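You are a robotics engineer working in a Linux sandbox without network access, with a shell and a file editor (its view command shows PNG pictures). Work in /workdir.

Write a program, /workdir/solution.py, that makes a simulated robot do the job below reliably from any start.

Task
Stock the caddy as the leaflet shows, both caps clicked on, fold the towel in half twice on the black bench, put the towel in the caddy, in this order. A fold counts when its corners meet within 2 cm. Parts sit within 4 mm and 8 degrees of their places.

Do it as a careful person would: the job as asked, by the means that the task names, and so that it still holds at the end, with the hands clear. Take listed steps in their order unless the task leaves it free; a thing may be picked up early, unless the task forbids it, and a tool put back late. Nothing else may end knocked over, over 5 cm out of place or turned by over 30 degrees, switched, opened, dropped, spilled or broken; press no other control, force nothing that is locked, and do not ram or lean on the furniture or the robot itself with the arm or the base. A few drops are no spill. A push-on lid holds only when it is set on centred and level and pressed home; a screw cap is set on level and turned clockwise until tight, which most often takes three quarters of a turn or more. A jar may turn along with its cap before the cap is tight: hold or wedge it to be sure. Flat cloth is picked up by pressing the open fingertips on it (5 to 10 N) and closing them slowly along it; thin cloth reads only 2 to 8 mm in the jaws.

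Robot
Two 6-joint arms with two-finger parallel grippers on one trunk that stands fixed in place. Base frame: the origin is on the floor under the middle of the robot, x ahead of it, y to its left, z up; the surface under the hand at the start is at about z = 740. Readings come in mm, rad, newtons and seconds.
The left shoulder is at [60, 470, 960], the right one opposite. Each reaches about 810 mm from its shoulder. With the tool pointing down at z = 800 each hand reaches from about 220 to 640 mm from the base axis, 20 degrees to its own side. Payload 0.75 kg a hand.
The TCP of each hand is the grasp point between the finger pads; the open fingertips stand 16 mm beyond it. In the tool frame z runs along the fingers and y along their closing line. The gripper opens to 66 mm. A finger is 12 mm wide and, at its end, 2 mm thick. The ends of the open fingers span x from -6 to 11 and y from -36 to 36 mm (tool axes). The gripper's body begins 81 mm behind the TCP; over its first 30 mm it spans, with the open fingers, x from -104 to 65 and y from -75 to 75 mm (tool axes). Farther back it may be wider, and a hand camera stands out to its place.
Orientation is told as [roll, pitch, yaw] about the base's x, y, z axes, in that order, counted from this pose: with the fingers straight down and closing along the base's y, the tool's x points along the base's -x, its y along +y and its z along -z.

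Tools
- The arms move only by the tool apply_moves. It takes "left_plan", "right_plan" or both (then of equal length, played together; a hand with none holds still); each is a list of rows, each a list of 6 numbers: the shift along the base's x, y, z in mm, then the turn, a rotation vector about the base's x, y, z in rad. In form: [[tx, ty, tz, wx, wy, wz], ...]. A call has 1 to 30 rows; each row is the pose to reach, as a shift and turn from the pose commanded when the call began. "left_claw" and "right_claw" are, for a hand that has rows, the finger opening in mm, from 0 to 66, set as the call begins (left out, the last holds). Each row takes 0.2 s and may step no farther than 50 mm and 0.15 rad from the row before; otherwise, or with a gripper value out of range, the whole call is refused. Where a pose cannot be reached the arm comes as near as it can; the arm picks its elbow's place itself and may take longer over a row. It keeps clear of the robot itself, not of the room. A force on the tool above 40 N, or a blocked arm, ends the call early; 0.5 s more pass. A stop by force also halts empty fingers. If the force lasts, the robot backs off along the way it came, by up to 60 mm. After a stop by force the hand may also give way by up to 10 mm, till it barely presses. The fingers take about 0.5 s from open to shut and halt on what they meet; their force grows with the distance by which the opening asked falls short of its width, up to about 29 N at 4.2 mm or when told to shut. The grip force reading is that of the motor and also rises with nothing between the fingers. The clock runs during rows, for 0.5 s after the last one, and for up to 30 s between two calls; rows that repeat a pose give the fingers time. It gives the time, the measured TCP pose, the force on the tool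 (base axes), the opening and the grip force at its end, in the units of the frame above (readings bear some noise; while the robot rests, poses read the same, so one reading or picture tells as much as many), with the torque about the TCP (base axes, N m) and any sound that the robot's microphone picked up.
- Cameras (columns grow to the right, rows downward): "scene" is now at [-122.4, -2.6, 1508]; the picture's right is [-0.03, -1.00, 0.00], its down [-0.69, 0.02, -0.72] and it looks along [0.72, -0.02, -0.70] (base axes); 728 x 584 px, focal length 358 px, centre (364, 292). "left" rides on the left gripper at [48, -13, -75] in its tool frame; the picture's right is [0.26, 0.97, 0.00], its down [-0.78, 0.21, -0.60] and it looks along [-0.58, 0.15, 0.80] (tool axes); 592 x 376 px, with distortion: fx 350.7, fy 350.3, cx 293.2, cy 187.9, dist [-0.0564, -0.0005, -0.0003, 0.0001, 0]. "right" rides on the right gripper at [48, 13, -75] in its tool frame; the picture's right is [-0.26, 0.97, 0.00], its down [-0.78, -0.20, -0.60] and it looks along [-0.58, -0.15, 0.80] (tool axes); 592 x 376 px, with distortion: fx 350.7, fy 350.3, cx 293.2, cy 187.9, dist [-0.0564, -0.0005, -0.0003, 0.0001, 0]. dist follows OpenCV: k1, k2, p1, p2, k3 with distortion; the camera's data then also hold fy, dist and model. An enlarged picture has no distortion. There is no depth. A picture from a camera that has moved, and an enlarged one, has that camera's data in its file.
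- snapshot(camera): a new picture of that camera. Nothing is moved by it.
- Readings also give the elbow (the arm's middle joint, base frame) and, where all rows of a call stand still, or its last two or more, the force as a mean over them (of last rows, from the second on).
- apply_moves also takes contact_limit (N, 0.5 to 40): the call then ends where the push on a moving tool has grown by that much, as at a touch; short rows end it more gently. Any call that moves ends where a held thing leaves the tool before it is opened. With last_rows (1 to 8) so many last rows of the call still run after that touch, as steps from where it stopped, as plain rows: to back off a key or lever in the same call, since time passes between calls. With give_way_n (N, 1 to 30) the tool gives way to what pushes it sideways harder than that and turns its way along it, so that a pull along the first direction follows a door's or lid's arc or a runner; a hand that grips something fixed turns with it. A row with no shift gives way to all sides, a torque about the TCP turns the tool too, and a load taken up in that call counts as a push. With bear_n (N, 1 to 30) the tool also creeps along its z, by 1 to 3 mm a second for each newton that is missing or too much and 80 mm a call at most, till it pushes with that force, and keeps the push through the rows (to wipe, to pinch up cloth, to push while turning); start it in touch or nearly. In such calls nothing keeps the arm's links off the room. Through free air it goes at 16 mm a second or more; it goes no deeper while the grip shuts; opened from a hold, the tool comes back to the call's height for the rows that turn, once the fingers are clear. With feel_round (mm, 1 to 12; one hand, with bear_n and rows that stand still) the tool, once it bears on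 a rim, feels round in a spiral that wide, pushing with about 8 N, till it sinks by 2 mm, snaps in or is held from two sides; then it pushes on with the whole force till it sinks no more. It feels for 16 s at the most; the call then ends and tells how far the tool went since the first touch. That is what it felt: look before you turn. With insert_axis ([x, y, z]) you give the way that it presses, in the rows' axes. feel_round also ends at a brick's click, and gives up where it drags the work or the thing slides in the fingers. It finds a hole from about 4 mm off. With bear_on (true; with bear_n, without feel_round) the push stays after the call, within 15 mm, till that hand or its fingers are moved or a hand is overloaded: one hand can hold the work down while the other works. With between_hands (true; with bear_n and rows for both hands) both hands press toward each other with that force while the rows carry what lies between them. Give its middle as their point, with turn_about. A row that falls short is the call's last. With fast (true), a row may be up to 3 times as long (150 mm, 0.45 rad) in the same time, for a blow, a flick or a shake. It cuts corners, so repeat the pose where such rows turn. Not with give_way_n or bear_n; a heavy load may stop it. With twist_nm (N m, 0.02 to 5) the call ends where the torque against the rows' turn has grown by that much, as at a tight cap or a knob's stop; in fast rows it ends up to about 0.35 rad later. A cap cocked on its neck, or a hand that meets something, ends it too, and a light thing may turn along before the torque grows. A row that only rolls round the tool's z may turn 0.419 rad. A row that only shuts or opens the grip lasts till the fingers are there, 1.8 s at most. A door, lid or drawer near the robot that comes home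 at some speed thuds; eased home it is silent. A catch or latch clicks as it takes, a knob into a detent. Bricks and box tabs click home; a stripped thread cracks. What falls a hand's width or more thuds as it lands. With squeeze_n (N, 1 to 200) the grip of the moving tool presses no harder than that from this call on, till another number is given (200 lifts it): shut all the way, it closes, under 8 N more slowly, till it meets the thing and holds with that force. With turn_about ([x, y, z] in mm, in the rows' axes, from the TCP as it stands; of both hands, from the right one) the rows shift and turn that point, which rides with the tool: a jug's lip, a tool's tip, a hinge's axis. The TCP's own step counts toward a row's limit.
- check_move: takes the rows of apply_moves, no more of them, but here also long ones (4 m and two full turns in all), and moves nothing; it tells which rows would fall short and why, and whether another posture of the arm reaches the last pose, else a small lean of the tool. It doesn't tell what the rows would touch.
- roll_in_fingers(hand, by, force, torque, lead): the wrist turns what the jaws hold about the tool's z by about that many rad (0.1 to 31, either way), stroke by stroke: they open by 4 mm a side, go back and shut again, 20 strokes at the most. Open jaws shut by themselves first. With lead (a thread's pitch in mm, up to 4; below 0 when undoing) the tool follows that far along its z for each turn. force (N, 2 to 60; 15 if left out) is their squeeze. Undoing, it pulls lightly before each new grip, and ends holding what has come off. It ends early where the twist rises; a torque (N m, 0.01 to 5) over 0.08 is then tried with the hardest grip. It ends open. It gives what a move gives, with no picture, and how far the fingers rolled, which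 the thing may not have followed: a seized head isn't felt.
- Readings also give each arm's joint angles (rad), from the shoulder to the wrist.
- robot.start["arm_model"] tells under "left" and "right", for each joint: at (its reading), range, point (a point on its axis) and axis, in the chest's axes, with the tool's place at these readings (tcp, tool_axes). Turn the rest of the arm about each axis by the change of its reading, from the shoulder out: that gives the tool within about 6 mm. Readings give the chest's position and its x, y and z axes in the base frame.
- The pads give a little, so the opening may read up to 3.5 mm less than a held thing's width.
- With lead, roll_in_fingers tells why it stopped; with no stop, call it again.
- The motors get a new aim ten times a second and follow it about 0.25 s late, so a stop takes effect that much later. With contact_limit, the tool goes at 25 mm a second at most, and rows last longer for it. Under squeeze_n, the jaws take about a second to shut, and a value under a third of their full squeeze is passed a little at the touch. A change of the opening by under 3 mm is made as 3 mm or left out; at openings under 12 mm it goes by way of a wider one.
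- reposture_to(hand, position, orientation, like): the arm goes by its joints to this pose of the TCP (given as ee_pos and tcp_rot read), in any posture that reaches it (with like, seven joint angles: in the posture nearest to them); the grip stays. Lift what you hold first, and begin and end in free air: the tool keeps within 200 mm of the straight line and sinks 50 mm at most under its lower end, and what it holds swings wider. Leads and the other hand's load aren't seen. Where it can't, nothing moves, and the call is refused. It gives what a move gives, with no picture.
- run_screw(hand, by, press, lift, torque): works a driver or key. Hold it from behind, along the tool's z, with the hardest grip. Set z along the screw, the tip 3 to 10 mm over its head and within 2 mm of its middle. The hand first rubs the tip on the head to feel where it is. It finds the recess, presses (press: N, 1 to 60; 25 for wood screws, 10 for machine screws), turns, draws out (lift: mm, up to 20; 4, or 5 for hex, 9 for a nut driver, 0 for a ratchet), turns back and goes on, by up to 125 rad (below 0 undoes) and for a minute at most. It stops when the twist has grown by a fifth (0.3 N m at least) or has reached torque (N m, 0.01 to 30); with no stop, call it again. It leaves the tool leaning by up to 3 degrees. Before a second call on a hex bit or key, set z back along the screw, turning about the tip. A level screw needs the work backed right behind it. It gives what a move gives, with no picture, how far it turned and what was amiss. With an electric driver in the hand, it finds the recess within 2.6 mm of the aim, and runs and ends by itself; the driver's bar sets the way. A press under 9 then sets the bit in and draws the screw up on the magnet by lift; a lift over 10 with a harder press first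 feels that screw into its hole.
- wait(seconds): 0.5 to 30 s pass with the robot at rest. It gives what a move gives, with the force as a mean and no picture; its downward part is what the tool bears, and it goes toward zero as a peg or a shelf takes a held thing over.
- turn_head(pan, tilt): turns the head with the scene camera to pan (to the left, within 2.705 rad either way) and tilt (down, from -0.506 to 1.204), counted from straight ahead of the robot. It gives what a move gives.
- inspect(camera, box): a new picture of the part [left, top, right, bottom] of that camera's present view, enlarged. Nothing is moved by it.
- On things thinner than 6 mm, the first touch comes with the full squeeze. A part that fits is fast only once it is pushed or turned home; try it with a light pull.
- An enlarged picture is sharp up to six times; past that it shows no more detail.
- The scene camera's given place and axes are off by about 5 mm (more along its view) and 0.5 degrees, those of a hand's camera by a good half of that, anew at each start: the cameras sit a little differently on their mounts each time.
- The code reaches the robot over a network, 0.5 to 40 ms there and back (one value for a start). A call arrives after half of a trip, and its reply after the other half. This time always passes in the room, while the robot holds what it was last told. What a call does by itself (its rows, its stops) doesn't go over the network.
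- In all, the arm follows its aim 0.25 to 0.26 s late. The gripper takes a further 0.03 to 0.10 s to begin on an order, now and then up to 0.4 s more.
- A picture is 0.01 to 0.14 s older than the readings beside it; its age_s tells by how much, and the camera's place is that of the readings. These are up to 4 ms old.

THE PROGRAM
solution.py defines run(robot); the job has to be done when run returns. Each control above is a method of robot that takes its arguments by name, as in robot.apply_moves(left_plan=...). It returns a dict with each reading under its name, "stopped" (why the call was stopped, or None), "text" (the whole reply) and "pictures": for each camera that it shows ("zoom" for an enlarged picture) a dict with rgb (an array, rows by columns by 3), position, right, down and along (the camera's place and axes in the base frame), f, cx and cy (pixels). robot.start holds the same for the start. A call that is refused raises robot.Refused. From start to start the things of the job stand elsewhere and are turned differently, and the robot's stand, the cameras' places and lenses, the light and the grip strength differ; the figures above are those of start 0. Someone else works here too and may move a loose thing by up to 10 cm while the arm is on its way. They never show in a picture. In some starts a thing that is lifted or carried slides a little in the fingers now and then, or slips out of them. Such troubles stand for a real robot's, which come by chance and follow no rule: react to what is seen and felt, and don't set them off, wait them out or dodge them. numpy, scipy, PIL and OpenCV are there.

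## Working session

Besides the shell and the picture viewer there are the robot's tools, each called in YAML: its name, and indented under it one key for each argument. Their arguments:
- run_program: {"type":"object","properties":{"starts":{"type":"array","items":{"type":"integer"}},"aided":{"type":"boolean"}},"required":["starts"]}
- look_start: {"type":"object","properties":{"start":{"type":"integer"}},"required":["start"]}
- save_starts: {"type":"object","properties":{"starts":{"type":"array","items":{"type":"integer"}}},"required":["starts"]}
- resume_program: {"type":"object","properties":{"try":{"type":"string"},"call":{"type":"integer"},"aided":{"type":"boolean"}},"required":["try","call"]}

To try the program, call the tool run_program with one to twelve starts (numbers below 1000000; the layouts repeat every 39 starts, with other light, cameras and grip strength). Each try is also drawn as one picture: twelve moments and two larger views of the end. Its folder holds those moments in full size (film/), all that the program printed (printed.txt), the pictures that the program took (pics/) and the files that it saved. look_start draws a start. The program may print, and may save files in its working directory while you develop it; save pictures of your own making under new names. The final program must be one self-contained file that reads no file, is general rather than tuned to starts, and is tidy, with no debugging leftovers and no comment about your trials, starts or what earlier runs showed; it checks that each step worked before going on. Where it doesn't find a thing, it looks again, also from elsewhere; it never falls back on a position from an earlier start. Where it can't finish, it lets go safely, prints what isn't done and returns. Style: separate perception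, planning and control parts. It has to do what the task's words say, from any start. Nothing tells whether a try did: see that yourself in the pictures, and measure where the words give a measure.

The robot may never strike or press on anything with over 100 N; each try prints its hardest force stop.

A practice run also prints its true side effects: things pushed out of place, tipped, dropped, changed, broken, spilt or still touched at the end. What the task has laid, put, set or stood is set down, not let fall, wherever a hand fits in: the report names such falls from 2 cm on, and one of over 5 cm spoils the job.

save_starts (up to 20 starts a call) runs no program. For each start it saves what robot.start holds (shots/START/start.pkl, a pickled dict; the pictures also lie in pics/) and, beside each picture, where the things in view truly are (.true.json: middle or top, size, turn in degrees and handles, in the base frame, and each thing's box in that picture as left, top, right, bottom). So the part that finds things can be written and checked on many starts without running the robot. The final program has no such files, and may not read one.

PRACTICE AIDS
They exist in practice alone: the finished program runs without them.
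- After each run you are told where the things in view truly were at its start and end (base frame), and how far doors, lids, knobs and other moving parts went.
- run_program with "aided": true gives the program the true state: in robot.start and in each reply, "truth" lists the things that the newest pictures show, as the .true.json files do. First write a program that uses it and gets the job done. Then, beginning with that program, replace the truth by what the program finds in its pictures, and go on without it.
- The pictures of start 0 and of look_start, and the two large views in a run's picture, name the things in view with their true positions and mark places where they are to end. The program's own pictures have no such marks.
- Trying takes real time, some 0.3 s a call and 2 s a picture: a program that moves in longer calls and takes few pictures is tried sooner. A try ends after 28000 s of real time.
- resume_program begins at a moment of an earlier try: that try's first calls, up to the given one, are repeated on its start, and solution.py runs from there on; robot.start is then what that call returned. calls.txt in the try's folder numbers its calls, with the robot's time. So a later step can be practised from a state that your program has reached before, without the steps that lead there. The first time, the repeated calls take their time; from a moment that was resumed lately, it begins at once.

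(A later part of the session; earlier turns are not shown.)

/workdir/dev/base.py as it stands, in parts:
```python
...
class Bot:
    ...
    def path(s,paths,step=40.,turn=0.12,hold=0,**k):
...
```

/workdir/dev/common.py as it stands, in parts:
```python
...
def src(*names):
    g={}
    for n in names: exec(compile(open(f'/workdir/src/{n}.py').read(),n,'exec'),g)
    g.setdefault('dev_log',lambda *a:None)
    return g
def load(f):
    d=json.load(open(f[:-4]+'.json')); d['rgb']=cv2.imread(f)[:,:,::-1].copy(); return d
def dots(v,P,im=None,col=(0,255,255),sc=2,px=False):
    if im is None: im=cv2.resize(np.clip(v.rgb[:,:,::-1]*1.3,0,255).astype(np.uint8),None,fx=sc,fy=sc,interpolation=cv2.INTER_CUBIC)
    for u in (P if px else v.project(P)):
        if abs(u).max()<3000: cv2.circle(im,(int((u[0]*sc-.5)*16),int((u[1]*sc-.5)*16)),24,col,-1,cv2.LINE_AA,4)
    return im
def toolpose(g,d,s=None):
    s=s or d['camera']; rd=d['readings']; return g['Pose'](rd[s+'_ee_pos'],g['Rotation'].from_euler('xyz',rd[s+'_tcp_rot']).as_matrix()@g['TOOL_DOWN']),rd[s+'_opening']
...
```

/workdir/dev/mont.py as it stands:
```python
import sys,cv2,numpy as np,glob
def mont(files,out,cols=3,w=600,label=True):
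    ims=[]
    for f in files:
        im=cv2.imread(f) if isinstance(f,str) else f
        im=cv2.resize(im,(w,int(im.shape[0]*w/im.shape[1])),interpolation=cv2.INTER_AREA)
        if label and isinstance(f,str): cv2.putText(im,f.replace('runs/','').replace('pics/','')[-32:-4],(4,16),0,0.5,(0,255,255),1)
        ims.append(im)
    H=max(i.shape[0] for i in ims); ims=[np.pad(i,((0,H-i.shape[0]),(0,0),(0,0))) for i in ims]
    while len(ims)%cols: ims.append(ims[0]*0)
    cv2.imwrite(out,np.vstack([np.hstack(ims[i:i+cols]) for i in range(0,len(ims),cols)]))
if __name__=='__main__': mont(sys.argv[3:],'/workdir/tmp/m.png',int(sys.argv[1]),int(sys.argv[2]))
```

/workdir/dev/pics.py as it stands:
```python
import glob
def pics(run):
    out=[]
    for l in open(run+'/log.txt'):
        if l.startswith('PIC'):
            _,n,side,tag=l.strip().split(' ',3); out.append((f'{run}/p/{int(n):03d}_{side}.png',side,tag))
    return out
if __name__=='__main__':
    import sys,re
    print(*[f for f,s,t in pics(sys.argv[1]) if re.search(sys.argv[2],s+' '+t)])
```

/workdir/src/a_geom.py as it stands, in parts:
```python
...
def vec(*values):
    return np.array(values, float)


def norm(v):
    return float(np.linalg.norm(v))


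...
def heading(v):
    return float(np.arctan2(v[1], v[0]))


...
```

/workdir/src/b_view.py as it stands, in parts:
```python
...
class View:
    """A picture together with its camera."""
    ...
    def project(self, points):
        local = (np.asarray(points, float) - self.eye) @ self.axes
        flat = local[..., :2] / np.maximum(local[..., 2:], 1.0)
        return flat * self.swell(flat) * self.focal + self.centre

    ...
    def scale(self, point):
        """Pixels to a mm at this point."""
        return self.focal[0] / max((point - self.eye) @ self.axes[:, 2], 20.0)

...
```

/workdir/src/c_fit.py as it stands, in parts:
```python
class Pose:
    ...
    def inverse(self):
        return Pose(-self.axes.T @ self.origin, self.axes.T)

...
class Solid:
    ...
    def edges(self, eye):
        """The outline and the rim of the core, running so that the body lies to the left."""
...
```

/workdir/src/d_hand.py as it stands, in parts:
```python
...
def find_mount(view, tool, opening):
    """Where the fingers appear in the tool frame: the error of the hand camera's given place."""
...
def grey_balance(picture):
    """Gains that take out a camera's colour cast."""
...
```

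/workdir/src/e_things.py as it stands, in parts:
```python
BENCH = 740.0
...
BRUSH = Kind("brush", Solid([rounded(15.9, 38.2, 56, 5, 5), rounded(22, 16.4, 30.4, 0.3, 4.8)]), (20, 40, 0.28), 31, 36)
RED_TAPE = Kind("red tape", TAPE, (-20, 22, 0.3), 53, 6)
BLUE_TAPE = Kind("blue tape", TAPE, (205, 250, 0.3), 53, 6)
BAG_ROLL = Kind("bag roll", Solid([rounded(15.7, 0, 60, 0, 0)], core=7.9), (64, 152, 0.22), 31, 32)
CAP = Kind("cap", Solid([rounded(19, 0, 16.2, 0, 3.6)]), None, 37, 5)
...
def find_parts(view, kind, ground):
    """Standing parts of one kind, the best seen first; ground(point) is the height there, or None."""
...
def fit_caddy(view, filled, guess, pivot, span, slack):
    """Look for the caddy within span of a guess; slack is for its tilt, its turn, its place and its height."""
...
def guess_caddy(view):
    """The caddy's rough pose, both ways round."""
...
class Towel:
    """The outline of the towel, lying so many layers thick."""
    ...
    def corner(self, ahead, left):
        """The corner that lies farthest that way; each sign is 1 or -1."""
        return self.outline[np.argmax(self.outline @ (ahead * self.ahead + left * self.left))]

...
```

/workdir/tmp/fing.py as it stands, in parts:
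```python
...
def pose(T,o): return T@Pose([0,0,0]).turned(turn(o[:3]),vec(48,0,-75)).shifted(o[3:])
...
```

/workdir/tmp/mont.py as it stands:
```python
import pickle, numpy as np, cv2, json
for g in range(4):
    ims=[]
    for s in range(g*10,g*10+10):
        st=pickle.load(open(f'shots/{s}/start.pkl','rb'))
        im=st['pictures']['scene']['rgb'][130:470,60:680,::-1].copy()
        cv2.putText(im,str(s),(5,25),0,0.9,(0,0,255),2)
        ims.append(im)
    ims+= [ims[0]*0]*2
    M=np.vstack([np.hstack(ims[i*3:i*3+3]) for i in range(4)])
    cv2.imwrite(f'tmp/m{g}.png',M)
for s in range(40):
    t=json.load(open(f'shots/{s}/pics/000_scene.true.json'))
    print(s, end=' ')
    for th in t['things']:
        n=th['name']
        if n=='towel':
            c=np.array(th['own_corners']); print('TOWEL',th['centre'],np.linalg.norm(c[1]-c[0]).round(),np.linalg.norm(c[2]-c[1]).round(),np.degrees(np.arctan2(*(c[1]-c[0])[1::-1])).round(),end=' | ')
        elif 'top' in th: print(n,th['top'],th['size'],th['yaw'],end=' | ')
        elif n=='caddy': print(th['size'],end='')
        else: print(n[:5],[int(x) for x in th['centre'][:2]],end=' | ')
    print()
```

View /workdir/tmp/m.png

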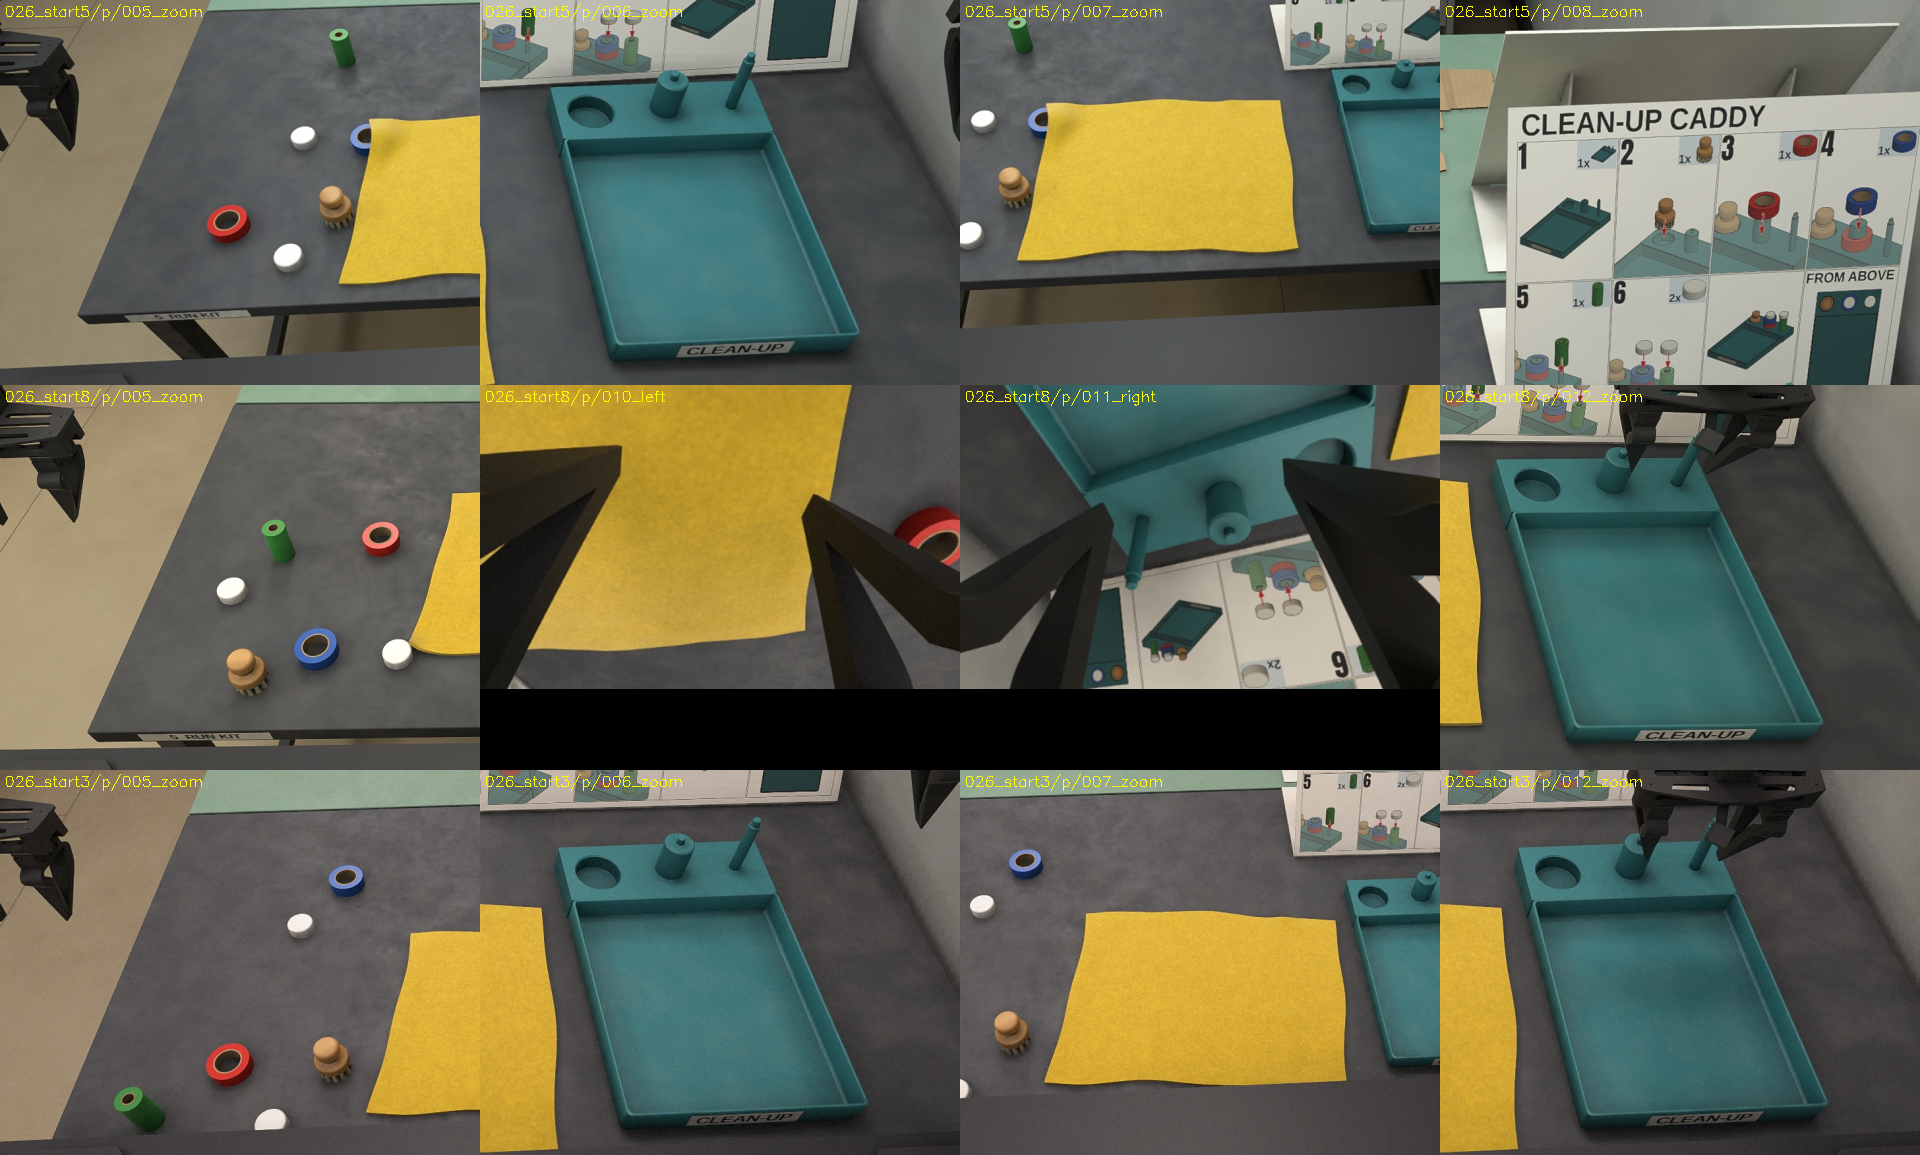

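```bash
cd /workdir && cat > tmp/sv.py <<'E'
import sys; sys.path.insert(0,'dev')
from common import *
G=src('a_geom','b_view','c_fit','d_hand','e_things'); globals().update(G)
NM={'round brush':BRUSH,'red tape roll':RED_TAPE,'blue tape roll':BLUE_TAPE,'waste bag roll':BAG_ROLL,'peg cap':CAP}
ims=[]
for run in sorted(glob.glob('runs/026_*')):
    st=int(run.split('start')[1]); S=pickle.load(open(f'shots/{st}/start.pkl','rb')); bal=grey_balance(S['pictures']['scene'])
    T=json.load(open(f'shots/{st}/pics/000_scene.true.json'))['things']
    V=lambda n:View(load(f'{run}/p/{n}.png'),bal)
    t0=time.time(); v=V('005_zoom'); out=[]
    for n,k in NM.items():
        F=find_parts(v,k,lambda p:BENCH if norm((p-[60,470,0])[:2])<800 and p[0]>150 else None); P=[np.array(t['centre']) for t in T if t['name']==n]
        for f in F:
            e=min([f.foot-p for p in P],key=norm); out.append(f"{n[:3]}({e[0]:.0f},{e[1]:.0f}) {f.share:.2f}/{f.contrast:.2f}")
    print(st,*out,f't{time.time()-t0:.1f}')
    v=V('006_zoom'); c=np.array([t for t in T if t['name']=='caddy' and 'top' in t][0]['top']); t0=time.time(); R=[]
    for g in guess_caddy(v):
        s=fit_caddy(v,[],g,vec(38,0,30),24,(.003,.06,10,1)); R.append(s); print('    caddy guess',(g.origin-c)[:2].round(),round(np.degrees(heading(g.axes[:,0])),1),'fit',(s.foot-c)[:2].round(1),round(np.degrees(heading(s.pose.axes[:,0])),1),round(s.share,2),round(s.contrast,2),end='')
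    b=max(R,key=lambda s:s.share); s=fit_caddy(V('012_zoom'),[],b.pose,vec(38,0,30),10,(.003,.03,6,1)); print(' hand',(s.foot-b.foot).round(1),round(s.share,2),f't{time.time()-t0:.1f}')
    v=V('007_zoom'); tw=Towel(v); C=np.array([t for t in T if t['name']=='towel'][0]['own_corners'])
    print('    towel',[(tw.corner(*k)-c_)[:2].round().astype(int).tolist() for k,c_ in zip([(-1,1),(-1,-1),(1,-1),(1,1)],C)],round(tw.length),round(tw.width),round(tw.area/402/297,2),end='')
    for s,n in (('left','010_left'),('right','011_right')):
        d=load(f'{run}/p/{n}.png'); m=find_mount(View(d),*toolpose(G,d)); print('  mount',m and m.origin.round(1),end='')
    print()
E
python3 tmp/sv.py
```

```text
14 rou(-2,-7) 0.96/0.91 rou(-83,-145) 0.68/0.42 rou(-165,-95) 0.65/0.39 red(-1,-5) 1.00/0.96 blu(-0,-5) 1.00/0.99 was(-4,-7) 0.99/0.99 peg(-1,-5) 1.00/0.93 peg(-3,-5) 1.00/0.90 t0.2
    caddy guess [ 9. -2.] 0.0 fit [-2.7 -0.5] 0.3 0.86 0.99    caddy guess [85. -2.] -180.0 fit [72.  -0.7] 180.0 0.53 0.63 hand [ 0.2 -0.2 -0.3] 0.8 t0.3
    towel [[2, -4], [1, -1], [-3, 2], [-3, -7]] 410 309 0.98  mount [ 1.6 -1.   4.1]  mount [ 3.4 -2.3 -5.5]
18 rou(0,-0) 0.95/0.93 rou(212,-215) 0.64/0.36 red(4,-1) 0.75/0.99 blu(0,-2) 0.91/0.87 was(1,-2) 0.99/1.00 peg(1,-1) 0.95/0.81 peg(5,-2) 0.97/0.77 t0.2
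    caddy guess [ 15. -11.] 0.3 fit [ 0.9 -5.8] 0.2 0.86 0.99    caddy guess [ 91. -11.] -179.7 fit [76.7 -6.4] -179.9 0.37 0.57 hand [-2.2  0.9  3.1] 0.93 t0.2
    towel [[0, -4], [2, -6], [3, -4], [3, -6]] 416 315 1.02  mount [-1.6  0.4 -3.2]  mount [ 3.2 -1.7 -0. ]
29 rou(7,5) 0.99/0.89 rou(-333,-60) 0.63/0.41 rou(-238,-36) 0.67/0.38 red(4,3) 0.99/0.88 blu(5,4) 1.00/0.90 was(7,4) 0.70/0.98 peg(4,3) 0.98/0.91 peg(4,4) 1.00/0.89 t0.4
    caddy guess [20. -2.] 0.0 fit [2.9 1.8] 0.2 0.93 0.99    caddy guess [96. -2.] -180.0 fit [78.9  1.1] 179.9 0.46 0.57 hand [-1.7  2.   1.9] 0.72 t0.2
    towel [[6, 2], [6, 0], [8, 5], [5, 1]] 414 313 1.01  mount [-2.   2.   5.3]  mount [-0.3 -0.2  2.5]
3 rou(-7,1) 0.94/0.89 rou(294,17) 0.65/0.35 rou(-22,121) 0.58/0.37 red(-8,1) 1.00/0.96 blu(-9,4) 0.67/1.00 was(-9,0) 0.99/1.00 peg(-9,3) 1.00/0.80 peg(-7,0) 0.78/0.53 t0.2
    caddy guess [10. -0.] 0.7 fit [-3.7  2.9] 0.8 0.87 1.0    caddy guess [86.  1.] -179.3 fit [73.9  4.9] -179.5 0.56 0.62 hand [-0.2  0.1  0.3] 0.82 t0.2
    towel [[-6, 0], [17, 0], [-5, 4], [-10, 1]] 415 308 0.98  mount [ 1.3 -0.9 -0.7]  mount [-4.9  0.1  2.7]
32 rou(0,-1) 0.91/0.92 rou(58,61) 0.61/0.35 rou(-130,-79) 0.56/0.36 red(1,0) 0.86/0.83 blu(1,-2) 0.99/1.00 was(-1,-1) 0.66/1.00 peg(2,-1) 1.00/0.81 peg(-2,-2) 0.94/0.80 t0.2
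    caddy guess [0. 4.] -0.6 fit [-10.    6.6] -0.6 0.81 0.99    caddy guess [76.  4.] 179.4 fit [64.   6.2] 179.3 0.42 0.61 hand [ 0.2 -0.2 -0.3] 0.81 t0.2
    towel [[-1, 0], [-4, 5], [-9, 6], [-4, -4]] 408 309 0.98  mount [ 0.1 -0.6  4.9]  mount [-1.2 -0.9 -0.2]
34 rou(-1,9) 0.94/0.85 rou(-165,-21) 0.63/0.40 rou(106,100) 0.63/0.38 red(3,11) 0.98/0.80 blu(-3,7) 1.00/0.81 was(-1,10) 0.98/0.96 peg(1,8) 1.00/0.90 peg(-1,6) 1.00/0.86 peg(-215,176) 0.44/0.36 peg(-243,235) 0.42/0.32 t0.4
    caddy guess [ 8. -4.] -0.2 fit [-5.6  0.3] -0.4 0.92 0.96    caddy guess [84. -5.] 179.8 fit [68.2 -1.1] 179.5 0.44 0.59 hand [-3.8  1.3  3.3] 0.79 t0.2
    towel [[-3, 7], [-4, 1], [-3, 2], [0, 3]] 418 316 1.03  mount [0.7 1.3 3.9]  mount [-0.   2.6  1.3]
35 rou(0,-11) 0.99/0.84 rou(197,38) 0.59/0.36 rou(-12,229) 0.65/0.29 red(0,-10) 1.00/0.92 blu(1,-11) 0.83/1.00 was(1,-10) 0.99/1.00 peg(-1,-10) 0.95/0.86 peg(3,-12) 0.94/0.66 t0.3
    caddy guess [ 12. -18.] -0.2 fit [ -2.9 -13.2] -0.2 0.87 0.99    caddy guess [ 88. -18.] 179.8 fit [ 72.8 -14.2] 179.7 0.37 0.56 hand [-2.4  0.9  3.1] 0.86 t0.2
    towel [[0, -11], [-1, -12], [-1, -13], [0, -15]] 415 315 1.01  mount [ 1.7 -2.2  5.1]  mount [-1.   0.8  3.4]
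38 rou(11,9) 0.96/0.92 rou(117,89) 0.71/0.39 rou(24,98) 0.73/0.32 red(12,9) 1.00/0.92 blu(13,11) 1.00/0.94 was(14,10) 1.00/0.99 peg(16,10) 0.98/0.88 peg(15,8) 0.98/0.86 t0.3
    caddy guess [30. -2.] 0.1 fit [13.3  4. ] -0.0 0.81 0.97    caddy guess [106.  -1.] -179.9 fit [89.9  3.9] -179.8 0.51 0.55 hand [-3.8  1.5  3.4] 0.92 t0.2
    towel [[11, 6], [15, 2], [17, 5], [16, 5]] 417 318 1.03  mount [-4.  -4.   1.9]  mount [0.4 1.5 0.8]
5 rou(-7,3) 0.95/0.86 rou(-44,136) 0.59/0.40 red(-6,3) 1.00/0.95 blu(-8,4) 0.54/0.46 was(-11,4) 0.76/0.97 peg(-8,4) 0.98/0.83 peg(-5,3) 0.98/0.82 t0.3
    caddy guess [ 5. 10.] 0.2 fit [-7.3 12.2] 0.2 0.8 0.99    caddy guess [81. 10.] -179.8 fit [67.4 12.6] -180.0 0.47 0.58 hand [-0.1 -0.1  0.1] 0.71 t0.2
    towel [[-5, 2], [-3, 8], [-9, 12], [7, 8]] 407 307 0.97  mount [-0.2  3.1  2.6]  mount [-1.5 -1.4  1.6]
6 rou(-3,-1) 0.93/0.91 rou(-352,39) 0.69/0.39 rou(-259,65) 0.59/0.40 red(-1,-1) 1.00/0.95 blu(-1,-1) 1.00/0.98 was(-2,-0) 1.00/1.00 peg(-2,-1) 0.98/0.81 peg(-2,-0) 0.98/0.78 t0.3
    caddy guess [ 7. -1.] -0.1 fit [-4.6  1.1] -0.2 0.94 1.0    caddy guess [83. -1.] 179.9 fit [66.4  2.9] 179.5 0.42 0.6 hand [-0.3  0.   0.2] 0.79 t0.2
    towel [[-1, 0], [-4, 2], [-7, 3], [-6, -4]] 411 311 0.99  mount [1.4 0.7 1.5]  mount [ 3.5 -1.4 -1.4]
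7 rou(-12,-2) 0.93/0.95 rou(280,-224) 0.67/0.37 rou(-36,-113) 0.62/0.40 red(-20,0) 0.68/0.91 blu(-12,-0) 0.99/1.00 was(-18,-4) 0.99/0.96 peg(-12,1) 1.00/0.88 peg(-15,-0) 0.97/0.84 t0.3
    caddy guess [-7.  8.] 0.1 fit [-18.2  10. ] 0.2 0.68 0.98    caddy guess [69.  8.] -179.9 fit [51.1 11.5] -179.8 0.44 0.58 hand [ 2.1 -0.6 -1. ] 0.7 t0.2
    towel [[-12, 0], [-13, 9], [-23, 12], [-20, -2]] 406 304 0.95  mount [-1.1 -0.5  0.3]  mount [ 0.1 -0.3  0.5]
8 rou(-4,5) 0.96/0.96 rou(15,-83) 0.60/0.40 rou(197,-138) 0.57/0.39 red(-4,8) 0.67/0.99 blu(-3,6) 0.99/0.99 was(-5,7) 1.00/1.00 peg(-2,7) 1.00/0.95 peg(-4,7) 1.00/0.90 t0.2
    caddy guess [ 9. 11.] 0.5 fit [-2.4 13.1] 0.4 0.83 0.98    caddy guess [85. 11.] -179.5 fit [72.6 13.6] -179.8 0.48 0.6 hand [-0.1  0.1  0.3] 0.77 t0.2
    towel [[3, 8], [1, 10], [-3, 16], [-5, 6]] 406 309 0.98  mount [ 2.3 -1.4 -0.5]  mount [-2.  -2.8  2. ]
```

```bash
cd /workdir && cat > tmp/sv2.py <<'E'
import sys; sys.path.insert(0,'dev')
from common import *
G=src('a_geom','b_view','c_fit','d_hand','e_things'); globals().update(G)
ims=[]
for st,k in [(18,RED_TAPE),(29,BAG_ROLL),(3,BLUE_TAPE),(7,RED_TAPE),(32,BAG_ROLL),(5,BLUE_TAPE)]:
    S=pickle.load(open(f'shots/{st}/start.pkl','rb')); bal=grey_balance(S['pictures']['scene'])
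    v=View(load(f'runs/026_start{st}/p/005_zoom.png'),bal); f=find_parts(v,k,lambda p:BENCH if norm((p-[60,470,0])[:2])<800 and p[0]>150 else None)[0]
    im=dots(v,f.pose(k.solid.edges(f.pose.inverse()(v.eye))[:,:3]),sc=4); u=(v.project(f.pose(k.solid.middle))*4).astype(int); ims.append(im[max(0,u[1]-160):u[1]+160,u[0]-160:u[0]+160]); print(v.scale(f.foot))
mont(ims,'tmp/m.png',6,320)
E
python3 tmp/sv2.py
```

```text
0.9584015133519994
0.8662838866743559
0.9324987471008614
0.8583435330947493
1.014781412011234
0.9554487690486575
```

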